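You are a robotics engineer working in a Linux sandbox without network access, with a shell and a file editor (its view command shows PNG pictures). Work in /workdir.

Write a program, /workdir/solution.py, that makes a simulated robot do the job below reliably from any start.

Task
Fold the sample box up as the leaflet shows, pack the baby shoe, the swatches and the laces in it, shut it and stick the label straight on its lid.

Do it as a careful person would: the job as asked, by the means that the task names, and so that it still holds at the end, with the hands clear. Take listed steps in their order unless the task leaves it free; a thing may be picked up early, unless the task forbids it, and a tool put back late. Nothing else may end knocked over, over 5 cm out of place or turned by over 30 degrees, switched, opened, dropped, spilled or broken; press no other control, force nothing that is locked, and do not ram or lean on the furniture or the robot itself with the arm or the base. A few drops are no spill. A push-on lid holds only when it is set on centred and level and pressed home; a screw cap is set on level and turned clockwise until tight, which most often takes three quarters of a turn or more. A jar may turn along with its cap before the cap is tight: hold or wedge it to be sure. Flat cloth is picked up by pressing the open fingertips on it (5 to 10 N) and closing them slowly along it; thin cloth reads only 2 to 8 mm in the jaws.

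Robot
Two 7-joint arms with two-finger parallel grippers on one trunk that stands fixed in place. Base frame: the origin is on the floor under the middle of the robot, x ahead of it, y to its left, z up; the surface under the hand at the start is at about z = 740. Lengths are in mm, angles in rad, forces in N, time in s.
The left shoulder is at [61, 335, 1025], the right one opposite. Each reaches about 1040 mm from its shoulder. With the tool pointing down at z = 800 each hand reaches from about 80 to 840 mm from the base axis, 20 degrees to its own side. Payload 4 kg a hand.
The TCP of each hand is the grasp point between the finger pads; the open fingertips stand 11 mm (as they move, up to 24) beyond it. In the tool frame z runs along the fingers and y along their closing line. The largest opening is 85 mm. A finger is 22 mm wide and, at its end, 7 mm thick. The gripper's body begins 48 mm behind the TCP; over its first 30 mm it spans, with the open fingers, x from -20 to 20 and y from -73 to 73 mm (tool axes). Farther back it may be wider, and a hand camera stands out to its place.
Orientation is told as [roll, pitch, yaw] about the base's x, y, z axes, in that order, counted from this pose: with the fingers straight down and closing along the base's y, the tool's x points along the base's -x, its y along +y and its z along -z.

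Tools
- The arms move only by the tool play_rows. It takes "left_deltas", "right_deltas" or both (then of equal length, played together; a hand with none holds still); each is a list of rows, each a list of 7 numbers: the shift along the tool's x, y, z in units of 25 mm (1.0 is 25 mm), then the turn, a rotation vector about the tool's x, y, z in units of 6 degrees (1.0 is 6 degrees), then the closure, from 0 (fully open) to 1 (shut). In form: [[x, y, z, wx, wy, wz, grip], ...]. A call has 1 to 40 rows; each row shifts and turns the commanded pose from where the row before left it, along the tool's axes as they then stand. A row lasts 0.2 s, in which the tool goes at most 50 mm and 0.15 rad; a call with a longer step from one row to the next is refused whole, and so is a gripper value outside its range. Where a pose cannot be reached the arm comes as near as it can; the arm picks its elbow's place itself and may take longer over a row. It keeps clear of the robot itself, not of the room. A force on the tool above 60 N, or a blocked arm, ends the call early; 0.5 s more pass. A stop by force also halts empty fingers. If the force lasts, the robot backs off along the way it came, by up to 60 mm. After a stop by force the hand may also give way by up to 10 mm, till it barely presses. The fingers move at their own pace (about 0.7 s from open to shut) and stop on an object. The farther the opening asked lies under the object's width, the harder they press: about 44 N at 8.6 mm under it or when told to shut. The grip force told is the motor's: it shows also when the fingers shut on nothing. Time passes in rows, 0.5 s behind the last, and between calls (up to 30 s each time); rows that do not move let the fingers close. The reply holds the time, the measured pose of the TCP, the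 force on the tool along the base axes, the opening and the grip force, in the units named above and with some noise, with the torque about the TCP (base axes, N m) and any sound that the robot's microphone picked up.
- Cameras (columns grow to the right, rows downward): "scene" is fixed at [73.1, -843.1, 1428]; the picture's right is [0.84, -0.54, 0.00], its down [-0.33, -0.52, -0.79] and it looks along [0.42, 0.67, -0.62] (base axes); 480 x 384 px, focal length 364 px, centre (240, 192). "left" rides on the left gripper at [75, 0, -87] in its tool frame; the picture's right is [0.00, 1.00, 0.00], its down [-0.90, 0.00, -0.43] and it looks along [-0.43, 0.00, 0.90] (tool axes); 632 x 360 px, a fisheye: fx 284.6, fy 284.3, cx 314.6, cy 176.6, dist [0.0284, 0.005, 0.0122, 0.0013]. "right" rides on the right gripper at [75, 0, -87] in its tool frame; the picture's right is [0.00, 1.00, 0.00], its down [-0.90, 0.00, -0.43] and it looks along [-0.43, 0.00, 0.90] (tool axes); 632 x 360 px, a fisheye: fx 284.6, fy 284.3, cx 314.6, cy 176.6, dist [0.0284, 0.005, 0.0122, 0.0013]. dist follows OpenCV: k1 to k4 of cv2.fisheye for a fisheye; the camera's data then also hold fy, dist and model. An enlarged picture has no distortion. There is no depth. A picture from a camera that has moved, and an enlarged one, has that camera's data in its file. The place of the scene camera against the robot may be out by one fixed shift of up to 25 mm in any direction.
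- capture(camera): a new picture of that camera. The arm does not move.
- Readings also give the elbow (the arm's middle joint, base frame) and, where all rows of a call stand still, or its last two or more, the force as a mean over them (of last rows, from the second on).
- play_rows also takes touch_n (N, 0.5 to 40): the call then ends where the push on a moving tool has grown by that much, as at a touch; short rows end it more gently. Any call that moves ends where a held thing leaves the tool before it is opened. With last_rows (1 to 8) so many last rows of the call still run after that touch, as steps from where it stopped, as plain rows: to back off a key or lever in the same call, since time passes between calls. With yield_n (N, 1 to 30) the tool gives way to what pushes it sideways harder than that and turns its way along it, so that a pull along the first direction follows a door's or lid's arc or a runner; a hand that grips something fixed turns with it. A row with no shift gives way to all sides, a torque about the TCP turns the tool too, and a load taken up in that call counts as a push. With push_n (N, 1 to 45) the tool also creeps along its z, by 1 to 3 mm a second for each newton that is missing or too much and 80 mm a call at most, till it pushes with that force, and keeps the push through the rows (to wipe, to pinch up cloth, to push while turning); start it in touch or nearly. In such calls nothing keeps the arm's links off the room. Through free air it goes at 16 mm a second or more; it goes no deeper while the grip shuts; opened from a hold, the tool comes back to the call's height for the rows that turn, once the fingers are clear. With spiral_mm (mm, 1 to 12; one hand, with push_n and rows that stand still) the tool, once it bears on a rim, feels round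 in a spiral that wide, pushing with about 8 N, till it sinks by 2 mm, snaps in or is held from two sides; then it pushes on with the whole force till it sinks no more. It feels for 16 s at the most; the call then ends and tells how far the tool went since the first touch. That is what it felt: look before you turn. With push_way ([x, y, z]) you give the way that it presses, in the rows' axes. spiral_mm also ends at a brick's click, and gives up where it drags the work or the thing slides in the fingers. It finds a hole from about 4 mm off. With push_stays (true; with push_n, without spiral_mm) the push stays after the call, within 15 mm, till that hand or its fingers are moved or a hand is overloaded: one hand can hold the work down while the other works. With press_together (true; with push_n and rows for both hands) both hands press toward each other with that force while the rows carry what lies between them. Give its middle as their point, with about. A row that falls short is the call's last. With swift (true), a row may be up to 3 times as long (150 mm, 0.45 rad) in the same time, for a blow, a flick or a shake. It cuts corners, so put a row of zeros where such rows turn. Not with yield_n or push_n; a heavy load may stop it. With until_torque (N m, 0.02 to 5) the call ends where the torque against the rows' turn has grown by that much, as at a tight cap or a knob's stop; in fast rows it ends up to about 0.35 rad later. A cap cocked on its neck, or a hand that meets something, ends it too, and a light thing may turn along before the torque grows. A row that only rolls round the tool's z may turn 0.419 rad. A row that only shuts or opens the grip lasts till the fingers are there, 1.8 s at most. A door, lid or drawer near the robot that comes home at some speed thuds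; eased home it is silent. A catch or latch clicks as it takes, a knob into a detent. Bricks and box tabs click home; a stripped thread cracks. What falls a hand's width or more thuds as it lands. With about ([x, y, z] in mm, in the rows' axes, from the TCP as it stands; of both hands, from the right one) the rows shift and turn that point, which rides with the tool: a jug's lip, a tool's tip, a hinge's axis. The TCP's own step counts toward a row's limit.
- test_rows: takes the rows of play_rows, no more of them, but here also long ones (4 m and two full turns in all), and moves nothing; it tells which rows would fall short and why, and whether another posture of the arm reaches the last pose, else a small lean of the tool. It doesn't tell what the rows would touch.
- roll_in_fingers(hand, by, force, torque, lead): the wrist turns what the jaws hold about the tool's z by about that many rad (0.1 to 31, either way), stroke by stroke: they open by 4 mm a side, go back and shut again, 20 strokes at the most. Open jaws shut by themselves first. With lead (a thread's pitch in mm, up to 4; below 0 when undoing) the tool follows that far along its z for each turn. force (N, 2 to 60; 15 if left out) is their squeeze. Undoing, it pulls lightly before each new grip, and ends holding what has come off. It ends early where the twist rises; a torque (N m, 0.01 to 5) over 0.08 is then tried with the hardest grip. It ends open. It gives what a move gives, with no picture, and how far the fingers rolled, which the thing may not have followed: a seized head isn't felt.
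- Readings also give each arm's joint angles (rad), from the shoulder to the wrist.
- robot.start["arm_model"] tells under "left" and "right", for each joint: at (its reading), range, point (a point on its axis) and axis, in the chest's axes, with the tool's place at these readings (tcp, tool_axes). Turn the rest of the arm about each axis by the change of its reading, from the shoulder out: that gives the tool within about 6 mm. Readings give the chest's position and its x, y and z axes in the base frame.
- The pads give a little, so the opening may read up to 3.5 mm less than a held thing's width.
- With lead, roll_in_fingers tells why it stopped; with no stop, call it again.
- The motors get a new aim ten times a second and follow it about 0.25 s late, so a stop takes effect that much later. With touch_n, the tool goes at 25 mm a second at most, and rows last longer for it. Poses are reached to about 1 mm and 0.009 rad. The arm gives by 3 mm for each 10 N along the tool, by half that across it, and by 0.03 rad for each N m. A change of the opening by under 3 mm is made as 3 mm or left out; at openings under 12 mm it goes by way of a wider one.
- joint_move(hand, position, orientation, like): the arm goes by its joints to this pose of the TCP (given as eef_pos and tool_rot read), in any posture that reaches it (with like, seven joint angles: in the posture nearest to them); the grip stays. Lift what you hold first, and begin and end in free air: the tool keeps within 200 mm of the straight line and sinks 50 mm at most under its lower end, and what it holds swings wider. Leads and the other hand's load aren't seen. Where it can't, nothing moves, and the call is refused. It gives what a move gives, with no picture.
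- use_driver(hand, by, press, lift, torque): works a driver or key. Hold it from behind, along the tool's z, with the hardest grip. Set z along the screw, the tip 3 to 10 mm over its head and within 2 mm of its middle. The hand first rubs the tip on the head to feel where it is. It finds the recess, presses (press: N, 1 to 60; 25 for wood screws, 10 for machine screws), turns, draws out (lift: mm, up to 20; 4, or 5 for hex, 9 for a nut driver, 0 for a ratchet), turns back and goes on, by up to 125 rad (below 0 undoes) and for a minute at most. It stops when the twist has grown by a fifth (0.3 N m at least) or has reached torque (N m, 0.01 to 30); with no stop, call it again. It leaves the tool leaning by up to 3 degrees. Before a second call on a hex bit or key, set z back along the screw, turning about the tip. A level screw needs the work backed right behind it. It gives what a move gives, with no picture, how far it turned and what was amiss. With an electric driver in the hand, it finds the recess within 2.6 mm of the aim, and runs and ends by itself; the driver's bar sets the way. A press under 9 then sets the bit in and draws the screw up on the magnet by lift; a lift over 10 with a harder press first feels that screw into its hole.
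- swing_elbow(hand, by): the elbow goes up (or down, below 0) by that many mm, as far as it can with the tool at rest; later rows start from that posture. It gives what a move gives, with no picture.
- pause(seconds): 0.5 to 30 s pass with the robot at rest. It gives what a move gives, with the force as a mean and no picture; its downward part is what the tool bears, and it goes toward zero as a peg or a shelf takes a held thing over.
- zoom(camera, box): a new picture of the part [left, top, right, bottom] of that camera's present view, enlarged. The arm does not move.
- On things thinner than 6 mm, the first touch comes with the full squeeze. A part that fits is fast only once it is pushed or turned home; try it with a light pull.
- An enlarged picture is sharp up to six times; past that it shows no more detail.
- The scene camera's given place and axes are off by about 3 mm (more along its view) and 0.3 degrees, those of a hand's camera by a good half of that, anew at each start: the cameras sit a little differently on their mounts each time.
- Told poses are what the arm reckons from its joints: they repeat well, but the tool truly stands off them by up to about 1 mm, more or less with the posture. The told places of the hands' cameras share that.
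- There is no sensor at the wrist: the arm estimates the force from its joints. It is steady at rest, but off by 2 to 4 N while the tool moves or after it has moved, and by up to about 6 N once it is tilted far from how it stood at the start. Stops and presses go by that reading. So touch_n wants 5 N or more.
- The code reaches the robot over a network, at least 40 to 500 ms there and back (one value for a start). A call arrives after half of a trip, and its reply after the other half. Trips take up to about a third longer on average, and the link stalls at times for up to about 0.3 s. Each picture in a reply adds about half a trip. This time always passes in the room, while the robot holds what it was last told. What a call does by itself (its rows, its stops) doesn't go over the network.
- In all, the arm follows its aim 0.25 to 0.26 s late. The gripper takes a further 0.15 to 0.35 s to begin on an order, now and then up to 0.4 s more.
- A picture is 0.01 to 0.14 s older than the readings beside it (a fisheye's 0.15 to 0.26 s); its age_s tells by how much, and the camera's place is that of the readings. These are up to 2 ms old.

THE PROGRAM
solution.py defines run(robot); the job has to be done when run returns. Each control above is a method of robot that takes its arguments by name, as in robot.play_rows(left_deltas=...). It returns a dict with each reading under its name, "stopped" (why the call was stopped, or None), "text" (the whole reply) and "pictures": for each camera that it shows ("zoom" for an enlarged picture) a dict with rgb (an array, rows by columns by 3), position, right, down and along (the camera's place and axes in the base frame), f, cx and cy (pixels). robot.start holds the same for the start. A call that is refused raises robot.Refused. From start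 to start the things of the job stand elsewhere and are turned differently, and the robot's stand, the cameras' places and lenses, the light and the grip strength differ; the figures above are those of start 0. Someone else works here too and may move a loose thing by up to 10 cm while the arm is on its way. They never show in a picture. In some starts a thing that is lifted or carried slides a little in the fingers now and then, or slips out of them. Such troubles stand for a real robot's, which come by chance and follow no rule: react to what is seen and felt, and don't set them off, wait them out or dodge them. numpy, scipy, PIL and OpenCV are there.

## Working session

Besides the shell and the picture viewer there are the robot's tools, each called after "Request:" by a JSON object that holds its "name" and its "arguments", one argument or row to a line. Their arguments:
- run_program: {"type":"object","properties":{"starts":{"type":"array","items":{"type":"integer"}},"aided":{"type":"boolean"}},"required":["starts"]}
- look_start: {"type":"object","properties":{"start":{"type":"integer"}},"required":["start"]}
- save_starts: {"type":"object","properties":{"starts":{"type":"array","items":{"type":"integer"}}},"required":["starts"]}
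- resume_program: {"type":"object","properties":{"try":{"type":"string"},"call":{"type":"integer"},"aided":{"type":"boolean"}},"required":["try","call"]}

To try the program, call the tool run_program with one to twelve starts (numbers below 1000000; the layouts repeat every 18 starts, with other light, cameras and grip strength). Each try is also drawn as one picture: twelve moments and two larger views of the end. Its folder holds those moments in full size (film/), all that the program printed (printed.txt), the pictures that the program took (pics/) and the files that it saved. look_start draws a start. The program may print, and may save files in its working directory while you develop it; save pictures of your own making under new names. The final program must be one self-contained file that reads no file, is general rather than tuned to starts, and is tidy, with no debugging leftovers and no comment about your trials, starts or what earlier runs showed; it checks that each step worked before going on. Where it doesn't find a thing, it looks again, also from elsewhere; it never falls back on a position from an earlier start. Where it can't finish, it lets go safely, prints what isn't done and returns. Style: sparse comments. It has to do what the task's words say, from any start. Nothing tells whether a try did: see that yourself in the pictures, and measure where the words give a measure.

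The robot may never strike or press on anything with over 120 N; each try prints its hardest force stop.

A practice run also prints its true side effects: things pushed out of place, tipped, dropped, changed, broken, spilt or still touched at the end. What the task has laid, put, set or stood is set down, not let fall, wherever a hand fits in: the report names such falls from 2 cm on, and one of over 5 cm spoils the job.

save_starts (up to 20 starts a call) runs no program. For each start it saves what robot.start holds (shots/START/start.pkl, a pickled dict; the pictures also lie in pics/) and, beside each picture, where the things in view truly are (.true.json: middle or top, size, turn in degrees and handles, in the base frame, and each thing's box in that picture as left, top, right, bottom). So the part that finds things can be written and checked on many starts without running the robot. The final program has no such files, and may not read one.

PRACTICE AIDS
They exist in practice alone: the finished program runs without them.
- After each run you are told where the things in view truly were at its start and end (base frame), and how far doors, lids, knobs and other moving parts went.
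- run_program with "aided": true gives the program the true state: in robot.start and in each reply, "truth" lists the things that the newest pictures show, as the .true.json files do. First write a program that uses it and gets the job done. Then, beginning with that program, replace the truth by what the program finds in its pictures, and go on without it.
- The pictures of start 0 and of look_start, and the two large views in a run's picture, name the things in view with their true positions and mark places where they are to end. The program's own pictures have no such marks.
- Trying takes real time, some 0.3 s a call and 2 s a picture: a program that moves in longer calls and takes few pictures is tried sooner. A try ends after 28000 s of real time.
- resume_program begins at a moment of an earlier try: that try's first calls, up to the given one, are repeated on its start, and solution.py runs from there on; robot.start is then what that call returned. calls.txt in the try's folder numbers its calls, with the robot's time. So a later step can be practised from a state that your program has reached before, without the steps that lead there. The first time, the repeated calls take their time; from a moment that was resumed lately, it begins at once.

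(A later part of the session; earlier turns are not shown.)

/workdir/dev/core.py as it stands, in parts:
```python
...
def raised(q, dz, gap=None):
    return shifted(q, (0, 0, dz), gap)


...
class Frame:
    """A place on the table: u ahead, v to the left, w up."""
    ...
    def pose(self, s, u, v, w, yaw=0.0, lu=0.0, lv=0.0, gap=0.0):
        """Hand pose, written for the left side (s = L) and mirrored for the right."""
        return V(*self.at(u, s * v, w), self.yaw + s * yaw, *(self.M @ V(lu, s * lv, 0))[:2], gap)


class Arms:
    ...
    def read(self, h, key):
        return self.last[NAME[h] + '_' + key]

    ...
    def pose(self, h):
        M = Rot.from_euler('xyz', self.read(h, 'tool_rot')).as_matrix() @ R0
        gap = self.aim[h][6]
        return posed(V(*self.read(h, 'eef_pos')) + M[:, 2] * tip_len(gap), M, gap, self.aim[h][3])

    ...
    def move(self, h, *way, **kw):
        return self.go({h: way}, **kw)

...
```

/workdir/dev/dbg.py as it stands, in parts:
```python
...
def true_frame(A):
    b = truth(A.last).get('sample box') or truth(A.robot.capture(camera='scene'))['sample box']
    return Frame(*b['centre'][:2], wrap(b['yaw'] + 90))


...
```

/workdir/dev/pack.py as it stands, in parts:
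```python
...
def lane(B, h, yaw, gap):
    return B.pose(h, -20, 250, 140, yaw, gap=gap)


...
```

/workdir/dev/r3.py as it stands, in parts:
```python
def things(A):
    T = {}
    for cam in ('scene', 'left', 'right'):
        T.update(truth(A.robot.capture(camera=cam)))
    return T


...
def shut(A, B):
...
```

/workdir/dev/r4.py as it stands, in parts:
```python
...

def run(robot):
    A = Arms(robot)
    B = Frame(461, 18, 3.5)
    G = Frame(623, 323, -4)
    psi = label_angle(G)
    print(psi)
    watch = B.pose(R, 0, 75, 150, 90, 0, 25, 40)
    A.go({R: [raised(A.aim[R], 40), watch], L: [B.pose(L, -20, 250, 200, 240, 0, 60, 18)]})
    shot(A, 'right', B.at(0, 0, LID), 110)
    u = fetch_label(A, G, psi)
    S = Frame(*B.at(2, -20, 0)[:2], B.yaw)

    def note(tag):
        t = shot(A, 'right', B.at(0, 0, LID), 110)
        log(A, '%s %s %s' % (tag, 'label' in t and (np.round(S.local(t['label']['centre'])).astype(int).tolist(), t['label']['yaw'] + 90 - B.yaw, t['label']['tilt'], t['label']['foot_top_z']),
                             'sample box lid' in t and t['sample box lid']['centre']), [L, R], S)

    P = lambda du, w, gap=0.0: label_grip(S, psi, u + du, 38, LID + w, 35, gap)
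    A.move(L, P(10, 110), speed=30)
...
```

Request:
{"name": "resume_program", "arguments": {
  "try": "033_start12",
  "call": 242,
  "aided": true
}}

```text
start 12: the program ran to its end; ended at 457 s after 57 calls; force stops 1, the hardest at 74 N; side effects: size label is still touched; picture: runs/035_start12/film.png
truly, at the start (base frame, mm): sample box middle [532.0, 60.0, 741.0], turned -81.0 degrees; baby shoe middle [625.0, -255.0, 762.0], turned -11.0 degrees; sample box inside top [536.0, 60.0, 743.0], turned -81.0 degrees; swatches middle [333.0, -173.0, 748.0], turned 163.0 degrees; laces middle [340.0, 398.0, 749.0], turned -23.0 degrees; label middle [623.0, 323.0, 815.0], turned -94.0 degrees; label feeder middle [660.0, 321.0, 777.0], turned -94.0 degrees; sample box left inner wall middle [500.0, 259.0, 741.0], turned to 0.0 degrees (shut 90.0, open 0.0); sample box left wall top middle [506.0, 222.0, 741.0], turned to 0.0 degrees (shut 90.0, open 0.0); sample box left outer wall middle [512.0, 186.0, 741.0], turned to 0.0 degrees (shut 90.0, open 0.0); sample box right wall top middle [559.0, -103.0, 741.0], turned to 0.0 degrees (shut 90.0, open 0.0); sample box left back ear middle [609.0, 192.0, 741.0], turned to 0.0 degrees (shut 90.0, open 0.0); sample box right inner wall middle [565.0, -139.0, 741.0], turned to 0.0 degrees (shut 90.0, open 0.0); sample box right outer wall middle [553.0, -66.0, 741.0], turned to 0.0 degrees (shut 90.0, open 0.0); sample box right front ear middle [456.0, -73.0, 741.0], turned to -0.0 degrees (shut 90.0, open 0.0); sample box right back ear middle [647.0, -42.0, 741.0], turned to 0.0 degrees (shut 90.0, open 0.0)
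truly, at the end (base frame, mm): sample box middle [446.0, -120.0, 741.0], turned -96.0 degrees; baby shoe middle [455.0, -294.0, 762.0], turned 134.0 degrees; sample box inside top [450.0, -121.0, 743.0], turned -96.0 degrees; swatches middle [333.0, -173.0, 748.0], turned 163.0 degrees; laces middle [340.0, 398.0, 749.0], turned -23.0 degrees; label middle [392.0, -70.0, 890.0], turned -100.0 degrees; sample box left lid wing middle [541.0, -23.0, 870.0], turned to -1.5 degrees (shut 90.0, open 0.0); sample box lid middle [529.0, -129.0, 869.0], turned to -18.0 degrees (shut 90.0, open 0.0); sample box left wall top middle [456.0, -31.0, 810.0], turned to 85.3 degrees (shut 90.0, open 0.0); sample box tuck flap middle [554.0, -132.0, 958.0], turned to 4.9 degrees (shut 90.0, open 0.0); sample box left inner wall middle [456.0, -35.0, 777.0], turned to 94.0 degrees (shut 90.0, open 0.0); sample box left outer wall middle [456.0, -27.0, 776.0], turned to 89.6 degrees (shut 90.0, open 0.0); sample box left front ear middle [421.0, -27.0, 774.0], turned to 89.6 degrees (shut 90.0, open 0.0); sample box back wall middle [510.0, -127.0, 776.0], turned to 90.3 degrees (shut 90.0, open 0.0); sample box front wall middle [383.0, -114.0, 775.0], turned to 89.6 degrees (shut 90.0, open 0.0); sample box right wall top middle [437.0, -210.0, 810.0], turned to 85.2 degrees (shut 90.0, open 0.0)
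truly, parts that move: sample box left inner wall turns from 90 (shut) to 0 (open) degrees: 0 at the start, 0 to 94 on the way, 94 at the end; sample box left wall top turns from 90 (shut) to 0 (open) degrees: 0 at the start, 0 to 87.9 on the way, 85.3 at the end; sample box left outer wall turns from 90 (shut) to 0 (open) degrees: 0 at the start, 0 to 90.4 on the way, 89.6 at the end; sample box right wall top turns from 90 (shut) to 0 (open) degrees: 0 at the start, 0 to 87 on the way, 85.2 at the end; sample box left back ear turns from 90 (shut) to 0 (open) degrees: 0 at the start, 0 to 90.9 on the way, 89.6 at the end; sample box right inner wall turns from 90 (shut) to 0 (open) degrees: 0 at the start, 0 to 94.1 on the way, 94.1 at the end; sample box right outer wall turns from 90 (shut) to 0 (open) degrees: 0 at the start, 0 to 89.6 on the way, 89.6 at the end; sample box right front ear turns from 90 (shut) to 0 (open) degrees: -0 at the start, -0 to 89.6 on the way, 89.6 at the end
1 -2] f[-2 -5 -0] box435,-118,741,2/0 B91 Lid-16 T5 LFe90 LO90 LT86 LI94 LW-1 RW-1 |stops so far: 1, the hardest at 74 N
lift t391 l[-41.0 38.9 91.1] d[-1 -1 -2] f[-1 -6 -1]
up t394 l[-41.0 38.7 186.6] d[-1 -1 -1] f[-3 -6 -2] F90
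hang ([-21, 1, 114], -22.5, 107, [806.0, 902.0]) [515.0, -119.0, 870.0] t400 l[-26.7 39.1 137.3] d[0 -1 -1] f[-4 -5 -0] r[-1.3 -54.4 150.1] d[-1 -1 -0] f[1 -0 0] w40 box436,-120,741,1/0
laid ([-42, 2, 78], -46.5, 102, [766.0, 871.0]) [515.0, -119.0, 870.0] t402 l[-35.9 39.5 97.0] d[0 -1 -0] f[-2 -6 1] r[-1.3 -54.4 150.1] d[-1 -1 -0] f[1 -0 0] w40
tacked ([-40, 1, 84], -44.5, 109, [770.0, 877.0]) [530.0, -127.0, 869.0] t414 l[-35.9 39.2 97.3] d[0 -1 -1] f[-3 -6 -0] r[-2.3 -54.5 150.2] d[0 -1 -0] f[2 -0 0] w40 box448,-116,741,-7/0 Lid-18 RT85
pulled ([-45, 1, 84], -32.5, 117, [773.0, 874.0]) [530.0, -127.0, 869.0] t416 l[-43.8 39.3 97.4] d[0 -1 -1] f[-3 -6 -1] r[-2.0 -54.3 149.7] d[-0 -1 0] f[2 0 0] w40 box448,-117,741,-7/0
held ([-38, 2, 82], -6.5, 164, [801.0, 843.0]) [529.0, -129.0, 869.0] t420 l[-36.1 39.3 97.4] d[0 -1 -1] f[-3 -5 -1] r[5.5 9.9 61.2] d[-1 -0 1] f[1 -0 2] box447,-119,741,-7/0
open ([-40, 1, 83], -8.5, 150, [794.0, 852.0]) [529.0, -129.0, 869.0] t422 l[-36.2 38.5 100.4] d[1 -1 -1] f[-3 -5 -2] w10 r[5.7 10.1 61.7] d[-1 -0 0] f[1 -0 2] box447,-120,741,-7/0
back 5 ([-48, 1, 65], -13.5, 147, [769.0, 842.0]) [529.0, -129.0, 869.0] t423 l[-37.5 43.7 101.4] d[1 -1 -1] f[-4 -5 -2] w10 r[5.7 10.0 61.6] d[-1 -0 1] f[1 -1 2]
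back 10 ([-48, 1, 66], -13.5, 147, [769.0, 842.0]) [529.0, -129.0, 869.0] t425 l[-38.2 49.1 102.3] d[0 -1 -1] f[-3 -6 -2] w10 r[5.7 10.0 61.6] d[-1 -0 1] f[1 -1 2]
back 15 ([-48, 1, 66], -13.5, 147, [769.0, 842.0]) [529.0, -129.0, 869.0] t426 l[-39.2 53.3 102.4] d[0 -1 -1] f[-3 -6 -1] w10 r[5.7 10.0 61.6] d[-1 -0 1] f[1 -1 2]
back 22 ([-48, 1, 65], -13.5, 147, [769.0, 842.0]) [529.0, -129.0, 869.0] t428 l[-40.5 60.3 103.1] d[0 -1 -0] f[-3 -6 -2] w10 r[5.7 10.1 61.6] d[-1 -0 1] f[1 -1 1]
back 40 ([-48, 1, 65], -13.5, 147, [769.0, 842.0]) [529.0, -129.0, 869.0] t430 l[-44.6 77.8 106.0] d[1 -1 -0] f[-3 -5 -1] w10 r[5.7 10.0 61.6] d[-1 -0 1] f[1 -1 2]
free ([-76, -63, 149], -14.5, 160, [869.0, 909.0]) [529.0, -129.0, 869.0] t433 l[-61.0 154.7 118.0] d[-0 -1 -1] f[-2 -6 -0] w10 r[-2.4 -54.3 150.4] d[0 -1 -0] f[1 0 1] w40
end ([-76, -64, 150], -13.5, 159, [867.0, 913.0]) [529.0, -129.0, 869.0] t457 l[-61.2 154.8 118.0] d[0 -1 -1] f[-2 -5 -0] w10 r[-2.2 -54.5 150.0] d[0 -1 -0] f[1 0 1] w40 box446,-120,741,-6/0
```

View /workdir/runs/035_start12/film.png

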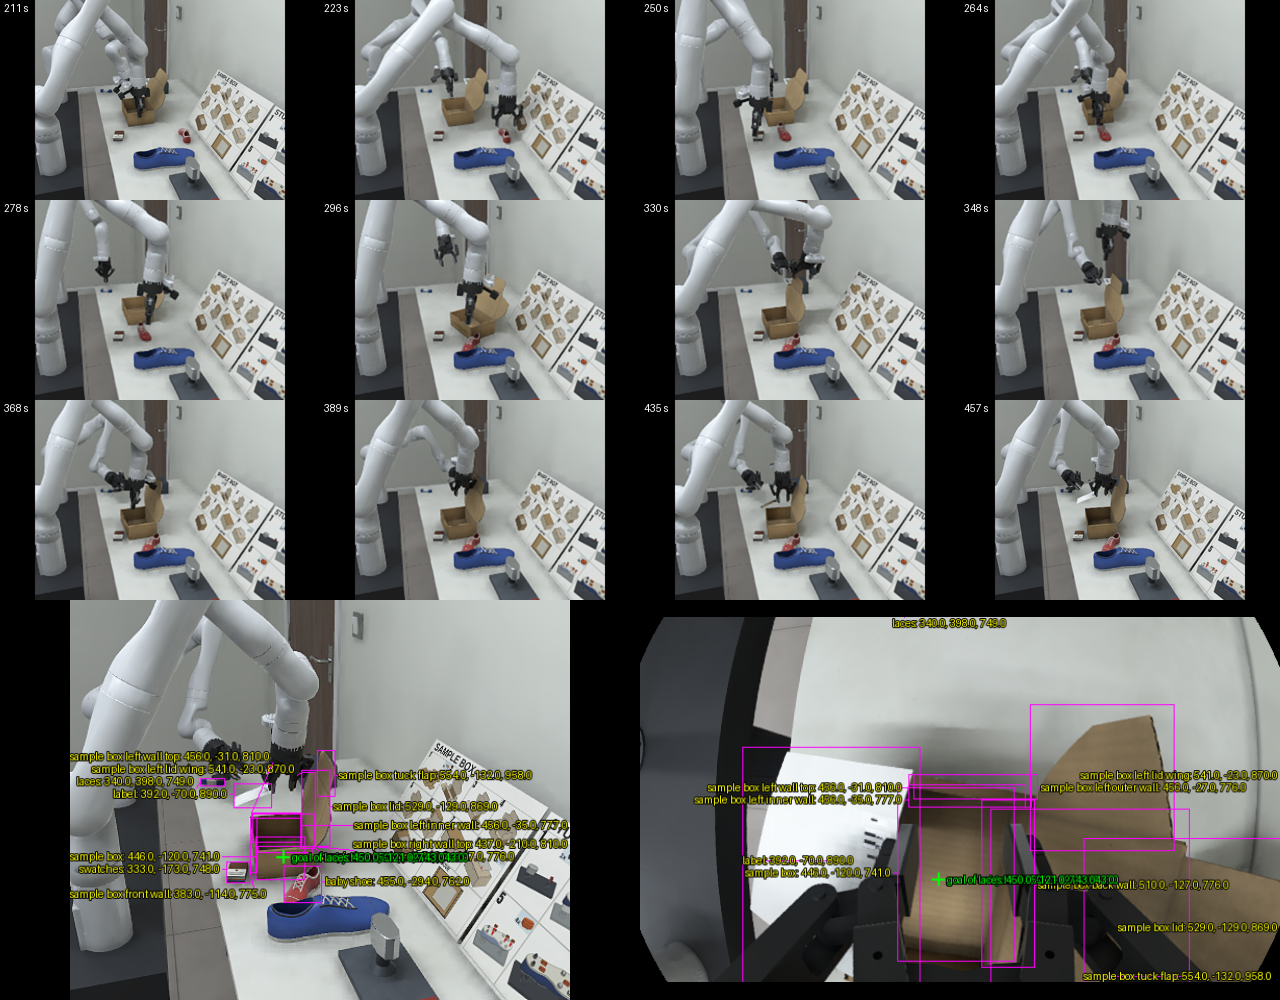

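```bash
cd /workdir; head -5 runs/035_start12/printed.txt | cut -c1-300; diff <(head -242 runs/033_start12/calls.txt) <(head -242 runs/035_start12/calls.txt) | head -20; grep -n -v -E "play_rows$|capture$|zoom$|pause$" runs/035_start12/calls.txt | head
```

```text
75
pinch [-44.  83. -12.  65. -57.  98.  57.] [357.1, 623.9, 1076.0] t389 l[-41.0 39.2 76.9] d[-1 -1 -2] f[-2 -5 -0] box435,-118,741,2/0 B91 Lid-16 T5 LFe90 LO90 LT86 LI94 LW-1 RW-1 |stops so far: 1, the hardest at 74 N
lift t391 l[-41.0 38.9 91.1] d[-1 -1 -2] f[-1 -6 -1]
up t394 l[-41.0 38.7 186.6] d[-1 -1 -1] f[-3 -6 -2] F90
hang ([-21, 1, 114], -22.5, 107, [806.0, 902.0]) [515.0, -119.0, 870.0] t400 l[-26.7 39.1 137.3] d[0 -1 -1] f[-4 -5 -0] r[-1.3 -54.4 150.1] d[-1 -1 -0] f[1 -0 0] w40 box436,-120,741,1/0
130,155c130,155
< 130 234.2 s play_rows
< 131 235.8 s play_rows
< 132 236.9 s play_rows
< 133 237.8 s play_rows
< 134 238.9 s play_rows
< 135 240.9 s play_rows
< 136 241.1 s capture
< 137 241.2 s capture
< 138 241.4 s capture
< 139 243.4 s play_rows
< 140 250.8 s play_rows
< 141 252.0 s play_rows
< 142 253.9 s play_rows
< 143 255.9 s play_rows
< 144 259.1 s play_rows
< 145 260.7 s play_rows
< 146 262.5 s play_rows
< 147 263.3 s play_rows
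< 148 264.5 s play_rows
```

```bash
cd /workdir; python3 - <<'EOF'
a=open('dev/r3.py').read(); b=open('dev/r4.py').read()
a=a[:a.index('def run(robot)')]
b=b.replace('''def run(robot):
    A = Arms(robot)
    B = Frame(461, 18, 3.5)
''','''def run(robot):
    A = Arms(robot)
    B = true_frame(A)
    A.move(L, B.pose(L, 28, 90, 140, 0, 0, 0, 30), B.pose(L, -20, 200, 200, 120, gap=70), B.pose(L, 0, 200, 220, 240, 0, 24, 70))
    A.move(R, raised(A.aim[R], 0, 30), wait=2)
    A.move(R, B.pose(R, -10, 90, 140, gap=30), lane(B, R, 200, 70))
    shut(A, true_frame(A))
    t = things(A)['sample box front wall']['centre']; k = things(A)['sample box back wall']['centre']
    B = Frame((t[0] + k[0]) / 2, (t[1] + k[1]) / 2, math.degrees(math.atan2(k[1] - t[1], k[0] - t[0])))
    print('LABEL', B.o, B.yaw)
''')
open('dev/r5.py','w').write(a+b)
EOF
dev/mk.sh dev/core.py dev/cam.py dev/dbg.py dev/ops.py dev/fold.py dev/pack.py dev/label.py dev/r5.py
```

```text
(no output)
```

Request:
{"name": "resume_program", "arguments": {
  "try": "026_start12",
  "call": 117,
  "aided": true
}}

```text
start 12: the program ran to its end; ended at 385 s after 141 calls; force stops 0; side effects: size label is still touched; picture: runs/036_start12/film.png
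truly, at the start (base frame, mm): sample box middle [532.0, 60.0, 741.0], turned -81.0 degrees; baby shoe middle [625.0, -255.0, 762.0], turned -11.0 degrees; sample box inside top [536.0, 60.0, 743.0], turned -81.0 degrees; swatches middle [333.0, -173.0, 748.0], turned 163.0 degrees; laces middle [340.0, 398.0, 749.0], turned -23.0 degrees; label middle [623.0, 323.0, 815.0], turned -94.0 degrees; label feeder middle [660.0, 321.0, 777.0], turned -94.0 degrees; sample box left inner wall middle [500.0, 259.0, 741.0], turned to 0.0 degrees (shut 90.0, open 0.0); sample box left wall top middle [506.0, 222.0, 741.0], turned to 0.0 degrees (shut 90.0, open 0.0); sample box left outer wall middle [512.0, 186.0, 741.0], turned to 0.0 degrees (shut 90.0, open 0.0); sample box right wall top middle [559.0, -103.0, 741.0], turned to 0.0 degrees (shut 90.0, open 0.0); sample box left back ear middle [609.0, 192.0, 741.0], turned to 0.0 degrees (shut 90.0, open 0.0); sample box right inner wall middle [565.0, -139.0, 741.0], turned to 0.0 degrees (shut 90.0, open 0.0); sample box right outer wall middle [553.0, -66.0, 741.0], turned to 0.0 degrees (shut 90.0, open 0.0); sample box right front ear middle [456.0, -73.0, 741.0], turned to -0.0 degrees (shut 90.0, open 0.0); sample box right back ear middle [647.0, -42.0, 741.0], turned to 0.0 degrees (shut 90.0, open 0.0)
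truly, at the end (base frame, mm): baby shoe middle [625.0, -255.0, 762.0], turned -11.0 degrees; swatches middle [333.0, -173.0, 748.0], turned 163.0 degrees; laces middle [340.0, 398.0, 749.0], turned -23.0 degrees; label middle [432.0, -52.0, 854.0], turned -153.0 degrees; sample box right wall top middle [461.0, -80.0, 810.0], turned to 85.3 degrees (shut 90.0, open 0.0); sample box left wall top middle [466.0, 100.0, 810.0], turned to 87.3 degrees (shut 90.0, open 0.0); sample box left front ear middle [430.0, 101.0, 774.0], turned to 89.6 degrees (shut 90.0, open 0.0); sample box left outer wall middle [466.0, 104.0, 776.0], turned to 89.6 degrees (shut 90.0, open 0.0); sample box right lid wing middle [462.0, -67.0, 782.0], turned to 101.0 degrees (shut 90.0, open 0.0); sample box left inner wall middle [466.0, 97.0, 776.0], turned to 92.0 degrees (shut 90.0, open 0.0); sample box lid middle [464.0, 10.0, 807.0], turned to 91.5 degrees (shut 90.0, open 0.0); sample box right inner wall middle [461.0, -76.0, 777.0], turned to 94.1 degrees (shut 90.0, open 0.0); sample box left lid wing middle [466.0, 86.0, 782.0], turned to 103.1 degrees (shut 90.0, open 0.0); sample box right outer wall middle [461.0, -83.0, 776.0], turned to 89.6 degrees (shut 90.0, open 0.0); sample box tuck flap middle [402.0, 12.0, 774.0], turned to 88.1 degrees (shut 90.0, open 0.0); sample box back wall middle [527.0, 9.0, 776.0], turned to 90.7 degrees (shut 90.0, open 0.0)
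truly, parts that move: sample box left inner wall turns from 90 (shut) to 0 (open) degrees: 0 at the start, 0 to 92 on the way, 92 at the end; sample box left wall top turns from 90 (shut) to 0 (open) degrees: 0 at the start, 0 to 87.9 on the way, 87.3 at the end; sample box left outer wall turns from 90 (shut) to 0 (open) degrees: 0 at the start, 0 to 89.6 on the way, 89.6 at the end; sample box right wall top turns from 90 (shut) to 0 (open) degrees: 0 at the start, 0 to 87 on the way, 85.3 at the end; sample box left back ear turns from 90 (shut) to 0 (open) degrees: 0 at the start, 0 to 89.6 on the way, 89.6 at the end; sample box right inner wall turns from 90 (shut) to 0 (open) degrees: 0 at the start, 0 to 94.1 on the way, 94.1 at the end; sample box right outer wall turns from 90 (shut) to 0 (open) degrees: 0 at the start, 0 to 89.6 on the way, 89.6 at the end; sample box right front ear turns from 90 (shut) to 0 (open) degrees: -0 at the start, -0 to 89.6 on the way, 89.6 at the end
F89 B91 Lid91 T89 LFe? LBe? RFe? RBe? LO90 LT88 LI92 RO90 RT85 RI94 LW103 RW101
end baby shoe[172, -260, 22]/-11/0 swatches[-122, -183, 8]/163/0 laces[-125, 388, 9]/-23/0
LABEL [460.  12. 740.] 0.0
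75
pinch [-44.  83. -12.  65. -58.  98.  57.] [357.7, 623.1, 1074.9] t317 l[-41.2 36.5 75.6] d[-0 1 -0] f[-4 -5 1]
lift t319 l[-40.9 37.2 88.5] d[-1 1 1] f[-2 -5 -1]
up t321 l[-41.0 37.5 184.5] d[-1 1 1] f[-2 -6 -2]
hang ([-14, 3, 108], 5.0, 125, [808.0, 888.0]) [460.0, 12.0, 807.0] t327 l[-26.9 38.7 136.3] d[0 -1 0] f[-3 -5 0] r[-1.3 -56.0 150.0] d[-1 1 0] f[3 1 0] w40
laid ([-35, 2, 87], 0.0, 167, [808.0, 847.0]) [460.0, 12.0, 807.0] t329 l[-37.1 37.4 102.3] d[2 1 -6] f[-4 -6 15] r[-1.5 -55.9 150.1] d[-0 1 -0] f[2 1 0] w40
tacked ([-35, 2, 87], 0.0, 167, [808.0, 846.0]) [461.0, 12.0, 807.0] t341 l[-37.3 37.6 101.7] d[2 0 -5] f[-5 -6 13] r[-1.6 -56.1 150.4] d[-0 1 -0] f[1 1 1] w40
pulled ([-43, 2, 85], -4.0, 150, [803.0, 846.0]) [461.0, 12.0, 807.0] t343 l[-44.1 38.5 97.4] d[1 -1 -1] f[-3 -5 2] r[-1.3 -55.8 149.9] d[-1 1 0] f[1 1 1] w40
held ([-35, 2, 85], -1.0, 149, [807.0, 842.0]) [467.0, 11.0, 807.0] t347 l[-37.0 37.7 97.1] d[1 0 -1] f[-4 -7 1] r[8.5 12.2 71.8] d[-3 -3 -10] f[1 3 17]
open ([-38, 2, 87], -1.0, 163, [808.0, 847.0]) [467.0, 11.0, 807.0] t349 l[-35.9 38.5 100.6] d[0 -1 -1] f[-3 -6 1] w10 r[8.2 12.1 71.6] d[-3 -3 -9] f[1 2 17]
back 5 ([-38, 2, 87], -1.0, 165, [808.0, 846.0]) [467.0, 11.0, 807.0] t351 l[-37.5 42.4 100.5] d[1 0 -0] f[-2 -5 -0] w10 r[8.1 11.9 71.6] d[-3 -2 -9] f[1 2 16]
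back 10 ([-38, 1, 87], -1.0, 167, [807.0, 846.0]) [467.0, 11.0, 807.0] t353 l[-38.4 47.7 101.6] d[1 -0 -0] f[-3 -6 -1] w10 r[8.1 11.9 71.6] d[-3 -2 -9] f[0 2 17]
back 15 ([-38, 1, 81], -1.0, 167, [806.0, 836.0]) [467.0, 11.0, 807.0] t354 l[-39.7 52.0 102.3] d[1 0 -0] f[-2 -5 -2] w10 r[8.1 11.8 71.6] d[-3 -2 -9] f[1 2 17]
back 22 ([-38, 1, 81], -1.0, 167, [806.0, 836.0]) [467.0, 11.0, 807.0] t356 l[-41.5 59.3 103.5] d[1 -0 -1] f[-3 -6 -1] w10 r[8.1 11.7 71.6] d[-3 -2 -9] f[0 2 17]
back 40 ([-38, 1, 81], -1.0, 167, [806.0, 836.0]) [467.0, 11.0, 807.0] t358 l[-45.3 75.9 105.8] d[1 1 -0] f[-2 -6 -1] w10 r[8.3 11.7 71.8] d[-3 -2 -10] f[0 2 17]
free ([-35, -25, 70], -29.0, 177, [807.0, 813.0]) [466.0, 9.0, 807.0] t361 l[-61.7 153.7 117.1] d[1 0 0] f[-3 -6 -1] w10 r[-1.3 -54.9 151.2] d[-1 -0 -1] f[1 -0 0] w40
end ([-31, -45, 114], -63.0, 125, [808.0, 900.0]) [464.0, 10.0, 807.0] t385 l[-61.7 153.5 117.1] d[1 0 0] f[-2 -5 -1] w10 r[-1.4 -55.9 150.4] d[-1 1 -0] f[1 -0 1] w40
```

```bash
cd /workdir; ls dev runs | head -120; wc -l dev/*.py; cat dev/mk.sh; ls runs/036_start12 runs/036_start12/pics
```

```text
dev:
aid.py
base.py
cam.py
core.py
dbg.py
e1.py
e10.py
e11.py
e12.py
e13.py
e14.py
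e2.py
e3.py
e4.py
e5.py
e6.py
e7.py
e8.py
e9.py
fake.py
fk2.py
fk3.py
fold.py
kin.py
label.py
land.py
lay.py
mk.sh
mont.py
ops.py
pack.py
r1.py
r2.py
r3.py
r4.py
r5.py
tools.py

runs:
002_start2
003_start1
004_start1
005_start12
006_start1
007_start1
008_start1
009_start10
010_start10
011_start10
012_start10
013_start1
013_start14
013_start16
014_start13
014_start14
014_start16
014_start8
015_start14
015_start15
016_start14
016_start15
017_start15
018_start14
018_start15
019_start12
019_start8
020_start12
020_start8
021_start12
021_start8
022_start12
023_start12
023_start8
024_start12
024_start3
025_start12
025_start3
026_start12
027_start12
028_start12
029_start12
030_start1
030_start12
030_start16
030_start6
031_start1
032_start12
033_start12
034_start10
034_start12
034_start14
034_start16
034_start2
035_start12
036_start12
   25 dev/aid.py
  122 dev/base.py
   34 dev/cam.py
  196 dev/core.py
   65 dev/dbg.py
   30 dev/e1.py
   31 dev/e10.py
   78 dev/e11.py
   62 dev/e12.py
   48 dev/e13.py
   56 dev/e14.py
   56 dev/e2.py
   32 dev/e3.py
   90 dev/e4.py
   94 dev/e5.py
   44 dev/e6.py
   30 dev/e7.py
   19 dev/e8.py
   17 dev/e9.py
   51 dev/fake.py
    9 dev/fk2.py
   19 dev/fk3.py
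  184 dev/fold.py
   31 dev/kin.py
   37 dev/label.py
   21 dev/land.py
   31 dev/lay.py
   15 dev/mont.py
   79 dev/ops.py
   92 dev/pack.py
   23 dev/r1.py
   83 dev/r2.py
   80 dev/r3.py
   64 dev/r4.py
  147 dev/r5.py
   23 dev/tools.py
 2118 total
#!/bin/bash
cd /workdir; cat "$@" > solution.py; python3 -m py_compile solution.py
runs/036_start12:
calls.txt
film
film.png
pics
printed.txt
solution.py

runs/036_start12/pics:
148_right.json
148_right.png
153_scene.json
153_scene.png
154_left.json
154_left.png
155_right.json
155_right.png
170_scene.json
170_scene.png
171_left.json
171_left.png
172_right.json
172_right.png
176_scene.json
176_scene.png
177_left.json
177_left.png
178_right.json
178_right.png
192_scene.json
192_scene.png
193_left.json
193_left.png
194_right.json
194_right.png
200_scene.json
200_scene.png
201_left.json
201_left.png
202_right.json
202_right.png
204_scene.json
204_scene.png
205_left.json
205_left.png
206_right.json
206_right.png
208_scene.json
208_scene.png
209_left.json
209_left.png
210_right.json
210_right.png
214_scene.json
214_scene.png
215_left.json
215_left.png
216_right.json
216_right.png
218_scene.json
218_scene.png
219_left.json
219_left.png
220_right.json
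220_right.png
224_scene.json
224_scene.png
225_left.json
225_left.png
226_right.json
226_right.png
227_scene.json
227_scene.png
228_left.json
228_left.png
229_right.json
229_right.png
230_scene.json
230_scene.png
231_left.json
231_left.png
232_right.json
232_right.png
233_scene.json
233_scene.png
234_left.json
234_left.png
235_right.json
235_right.png
237_right.json
237_right.png
238_zoom.json
238_zoom.png
247_right.json
247_right.png
248_zoom.json
248_zoom.png
250_right.json
250_right.png
251_zoom.json
251_zoom.png
255_right.json
255_right.png
256_zoom.json
256_zoom.png
259_right.json
259_right.png
260_zoom.json
260_zoom.png
264_right.json
264_right.png
265_zoom.json
265_zoom.png
267_right.json
267_right.png
268_zoom.json
268_zoom.png
270_right.json
270_right.png
271_zoom.json
271_zoom.png
273_right.json
273_right.png
274_zoom.json
274_zoom.png
276_right.json
276_right.png
277_zoom.json
277_zoom.png
279_right.json
279_right.png
280_zoom.json
280_zoom.png
282_right.json
282_right.png
283_zoom.json
283_zoom.png
287_right.json
287_right.png
288_zoom.json
288_zoom.png
295_right.json
295_right.png
296_zoom.json
296_zoom.png
```

```bash
cd /workdir; cat dev/core.py dev/cam.py dev/ops.py
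```

```text
import math

import cv2
import numpy as np
from scipy.spatial.transform import Rotation as Rot

R0 = np.diag([-1.0, 1.0, -1.0])
TABLE = 740.0
CARD = 2.8
L, R = 1, -1
NAME = {L: 'left', R: 'right'}


def V(*a):
    return np.array(a, float)


def unit(v):
    v = np.asarray(v, float)
    return v / np.linalg.norm(v)


def cs(deg):
    return V(math.cos(math.radians(deg)), math.sin(math.radians(deg)))


def turn(axis, deg):
    return cv2.Rodrigues(np.asarray(axis, float) * math.radians(deg))[0]


def rz(deg):
    return turn((0, 0, 1), deg)


def rotvec(M):
    return Rot.from_matrix(M).as_rotvec()


def wrap(deg, period=360.0):
    return (deg + period / 2) % period - period / 2


# ---------------------------------------------------------------- arms
# A hand pose is [x, y, z, yaw, lean_x, lean_y, gap]: the point between the fingertips, the turn about the
# tool's axis, the way the wrist leans from the vertical (degrees) and the opening.

def tip_len(gap):
    return float(np.interp(gap, [0, 21, 42, 64, 85], [23.8, 23.5, 21.6, 17.6, 10.8]))


def tool_axes(q):
    return turn((-q[5], q[4], 0), 1) @ rz(q[3]) @ R0


def tcp(q):
    M = tool_axes(q)
    return q[:3] - M[:, 2] * tip_len(q[6]), M


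def posed(tip, M, gap, near):
    """The hand pose with the tool axes M, its yaw counted nearest to `near`."""
    up = -M[:, 2]
    side = np.hypot(*up[:2])
    lean = up[:2] / max(side, 1e-9) * math.degrees(math.atan2(side, up[2]))
    flat = turn((-lean[1], lean[0], 0), -1) @ M @ R0
    return V(*tip, near + wrap(math.degrees(math.atan2(flat[1, 0], flat[0, 0])) - near), *lean, gap)


def shifted(q, d=(0, 0, 0), gap=None):
    q = q.copy()
    q[:3] += d
    if gap is not None:
        q[6] = gap
    return q


def raised(q, dz, gap=None):
    return shifted(q, (0, 0, dz), gap)


def backed(q, d, gap=None):
    return shifted(q, -tool_axes(q)[:, 2] * d, gap)


class Frame:
    """A place on the table: u ahead, v to the left, w up."""

    def __init__(self, x, y, yaw):
        self.o, self.yaw, self.M = V(x, y, TABLE), yaw, rz(yaw)

    def tilted(self, lift, pitch):
        """The same frame lifted, with its far end raised about the front crease."""
        F = Frame(*self.o[:2], self.yaw)
        F.M = self.M @ turn((0, -1, 0), pitch)
        F.o = self.at(-64, 0, lift) + F.M @ V(64, 0, 0)
        return F

    def grip(self, s, tip, up, camera, gap, yaw):
        m = V(1, s, 1)
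        z, x = -self.M @ (unit(up) * m), self.M @ (unit(camera) * m)
        return posed(self.at(*(tip * m)), np.column_stack([x, np.cross(z, x), z]), gap, self.yaw + s * yaw)

    def at(self, *p):
        return self.o + self.M @ V(*p)

    def local(self, p):
        return (np.asarray(p) - self.o) @ self.M

    def pose(self, s, u, v, w, yaw=0.0, lu=0.0, lv=0.0, gap=0.0):
        """Hand pose, written for the left side (s = L) and mirrored for the right."""
        return V(*self.at(u, s * v, w), self.yaw + s * yaw, *(self.M @ V(lu, s * lv, 0))[:2], gap)


class Arms:
    def __init__(self, robot):
        self.robot = robot
        self.last = robot.start
        self.aim = {}
        for h in NAME:
            roll = math.degrees(self.read(h, 'joint angles')[6])
            self.aim[h] = V(0, 0, 0, h * (150 - roll), 0, 0, self.width(h) if self.width(h) > 4 else 0)
            self.settle(h)

    def read(self, h, key):
        return self.last[NAME[h] + '_' + key]

    def force(self, h):
        return V(*self.read(h, 'wrist_force'))

    def width(self, h):
        return min(85.0, self.read(h, 'gripper_width'))

    def pose(self, h):
        M = Rot.from_euler('xyz', self.read(h, 'tool_rot')).as_matrix() @ R0
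        gap = self.aim[h][6]
        return posed(V(*self.read(h, 'eef_pos')) + M[:, 2] * tip_len(gap), M, gap, self.aim[h][3])

    def settle(self, h):
        self.aim[h] = self.pose(h)

    @staticmethod
    def steps(a, b, speed, spin):
        n = 1
        while True:
            ends = [tcp(a + (b - a) * i / n) for i in range(n + 1)]
            need = max(max(np.linalg.norm(q - p) / speed, math.degrees(np.linalg.norm(rotvec(M.T @ N))) / spin)
                       for (p, M), (q, N) in zip(ends, ends[1:]))
            if need <= 1.001:
                return n
            n = max(n + 1, math.ceil(n * need - 0.01))

    def rows(self, h, way, counts):
        q, out = self.aim[h], []
        p, M = tcp(q)
        for goal, n in zip(way, counts):
            for i in range(1, n + 1):
                mid = q + (goal - q) * i / n
                p1, M1 = tcp(mid)
                row = [*(p1 - p) @ M / 25, *np.degrees(rotvec(M.T @ M1)) / 6, 1 - goal[6] / 85]
                out.append(([float(x) for x in row], mid))
                p, M = p1, M1
            q = goal
        return out

    def go(self, ways, speed=40.0, spin=8.0, wait=0, abreast=False, **kw):
        """Moves the hands through their lists of poses at `speed` mm and `spin` degrees a row."""
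        counts = {h: [self.steps(a, b, speed, spin) for a, b in zip([self.aim[h], *way], way)] for h, way in ways.items()}
        if abreast:
            counts = dict.fromkeys(ways, np.max(list(counts.values()), 0))
        rows = {h: self.rows(h, way, counts[h]) for h, way in ways.items()}
        n = max(map(len, rows.values())) + wait
        for r in rows.values():
            r += [([0.0] * 6 + r[-1][0][6:], r[-1][1])] * (n - len(r))
        for i in range(0, n, 40):
            self.last = self.robot.play_rows(**{NAME[h] + '_deltas': [x[0] for x in r[i:i + 40]] for h, r in rows.items()}, **kw)
            cut = bool(self.last['stopped']) or 'out of reach' in self.last['text']
            for h, r in rows.items():
                self.aim[h] = r[min(n, i + 40) - 1][1]
                if cut:
                    self.settle(h)
            if cut:
                return False
        return True

    def move(self, h, *way, **kw):
        return self.go({h: way}, **kw)

    def pause(self, seconds):
        self.last = self.robot.pause(seconds=seconds)

    def repose(self, h, q, like):
        p, M = tcp(q)
        self.last = self.robot.joint_move(hand=NAME[h], position=[float(x) for x in p], like=[math.radians(a) for a in like],
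                                          orientation=[float(a) for a in Rot.from_matrix(M @ R0).as_euler('xyz')])
        self.aim[h] = shifted(q, gap=self.aim[h][6])
        self.settle(h)


def project(pic, P):
    P = np.asarray(P, float) - pic['position']
    x, y, z = P @ pic['right'], P @ pic['down'], P @ pic['along']
    if pic.get('model') == 'fisheye':
        r = np.maximum(np.hypot(x, y), 1e-9)
        t = np.arctan2(r, z)
        k, t2 = pic['dist'], t * t
        s = t * (1 + t2 * (k[0] + t2 * (k[1] + t2 * (k[2] + t2 * k[3])))) / r
    else:
        s = 1 / np.maximum(z, 1e-6)
    return np.stack([pic['cx'] + pic['f'] * x * s, pic['cy'] + pic.get('fy', pic['f']) * y * s], -1)


def ray(pic, uv):
    uv = np.asarray(uv, float)
    x = (uv[..., 0] - pic['cx']) / pic['f']
    y = (uv[..., 1] - pic['cy']) / pic.get('fy', pic['f'])
    z = np.ones_like(x)
    if pic.get('model') == 'fisheye':
        d = np.maximum(np.hypot(x, y), 1e-9)
        t, k = d.copy(), pic['dist']
        for _ in range(12):
            t2 = t * t
            t = d / (1 + t2 * (k[0] + t2 * (k[1] + t2 * (k[2] + t2 * k[3]))))
        x, y, z = x / d * np.sin(t), y / d * np.sin(t), np.cos(t)
    d = x[..., None] * pic['right'] + y[..., None] * pic['down'] + z[..., None] * pic['along']
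    return d / np.linalg.norm(d, axis=-1, keepdims=True)


def on_plane(pic, uv, z):
    d, c = ray(pic, uv), np.asarray(pic['position'])
    return c + d * ((z - c[2]) / d[..., 2])[..., None]


def travel(A, goals, z=130.0):
    """Up, across and down to the goals; ends at rest in free air."""
    ways = {}
    for h, q in goals.items():
        a = A.aim[h]
        ways[h] = [raised(a, max(0, TABLE + z - a[2])), raised(q, max(0, TABLE + z - q[2])), q]
    A.go(ways, speed=45, spin=8.4)
    for h in goals:
        A.settle(h)


def give(h, q):
    """The arm's compliance at a pose, in mm for each N."""
    r = V(q[0] - 60, q[1] - h * 330, 0) / 1000
    d, z = np.linalg.norm(r), V(0, 0, 1)
    side = np.cross(z, r)
    return (np.diag([0.7, 0.7, 0.3 + 1.05 * d * d]) + 0.9 * np.outer(side, side)
            + 0.48 * (np.outer(r, z) + np.outer(z, r)))


def pushing(h, q, f):
    """The aim at which the fingertip stands at q and pushes with the force f."""
    return shifted(q, give(h, q) @ np.asarray(f, float))


def press(A, h, q, n, bias=(0, 0, 0)):
    A.move(h, q, pushing(h, q, V(*bias) + (0, 0, -n)), speed=7)


class Crease:
    """Fingertip poses in the plane across a crease; e points from the crease out along the flat flap."""

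    def __init__(self, B, s, at, e, yaw):
        self.B, self.s, self.at, self.e, self.yaw = B, s, V(*at), V(*e), yaw
        self.out = B.M @ V(e[0], s * e[1], 0)

    def tip(self, x, w, lean=0.0, gap=0.0):
        return self.B.pose(self.s, *(self.at + self.e * x), w, self.yaw, *(self.e * lean), gap)

    def corner(self, a, r):
        c, sn = cs(a)
        return self.tip(r * c + 1.4 * sn + 6.5, 1.4 + r * sn - 1.4 * c)

    def vector(self, a, radial, along):
        c, sn = cs(a)
        return self.out * (radial * c - along * sn) + V(0, 0, radial * sn + along * c)


def arc(a0, a1, r, step=8.0):
    return np.linspace(a0, a1, int(abs(math.radians(a1 - a0)) * r / step) + 2)[1:]


def bear(A, h, n):
    """Lowers or lifts the hand till it bears down with n newtons."""
    for _ in range(3):
        more = n - A.force(h)[2]
        if abs(more) < 3:
            break
        A.move(h, raised(A.aim[h], -np.clip(0.5 * more, -10, 8)), speed=5)


def peel(A, h, C, length, squeeze, lift, ends):
    for attempt in range(3):
        down = pushing(h, C.corner(0, length + 7 + 3 * attempt), (0, 0, -4 - 2 * attempt))
        A.move(h, raised(down, 9), down, down, pushing(h, C.corner(0, length), C.vector(0, -squeeze(0), -3 - attempt)), speed=6)
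        off = (A.pose(h) - C.corner(0, length))[:3]
        log(A, 'push %.1f' % (off @ C.out), [h, -h], C.B)
        if off[2] < 1.6:
            break
        A.move(h, raised(A.pose(h), 8))
    length += np.clip(off @ C.out, -6, 4)
    P = lambda a: pushing(h, C.corner(a, length), C.vector(a, -squeeze(a), lift * min(1, a / 14) - 0.5))
    a0 = 0
    for a1 in ends:
        A.move(h, *map(P, [a0, *arc(a0, a1, length, 6 if a0 == 0 else 10)]))
        log(A, 'a%d' % a1, [h], C.B)
        a0 = a1
```

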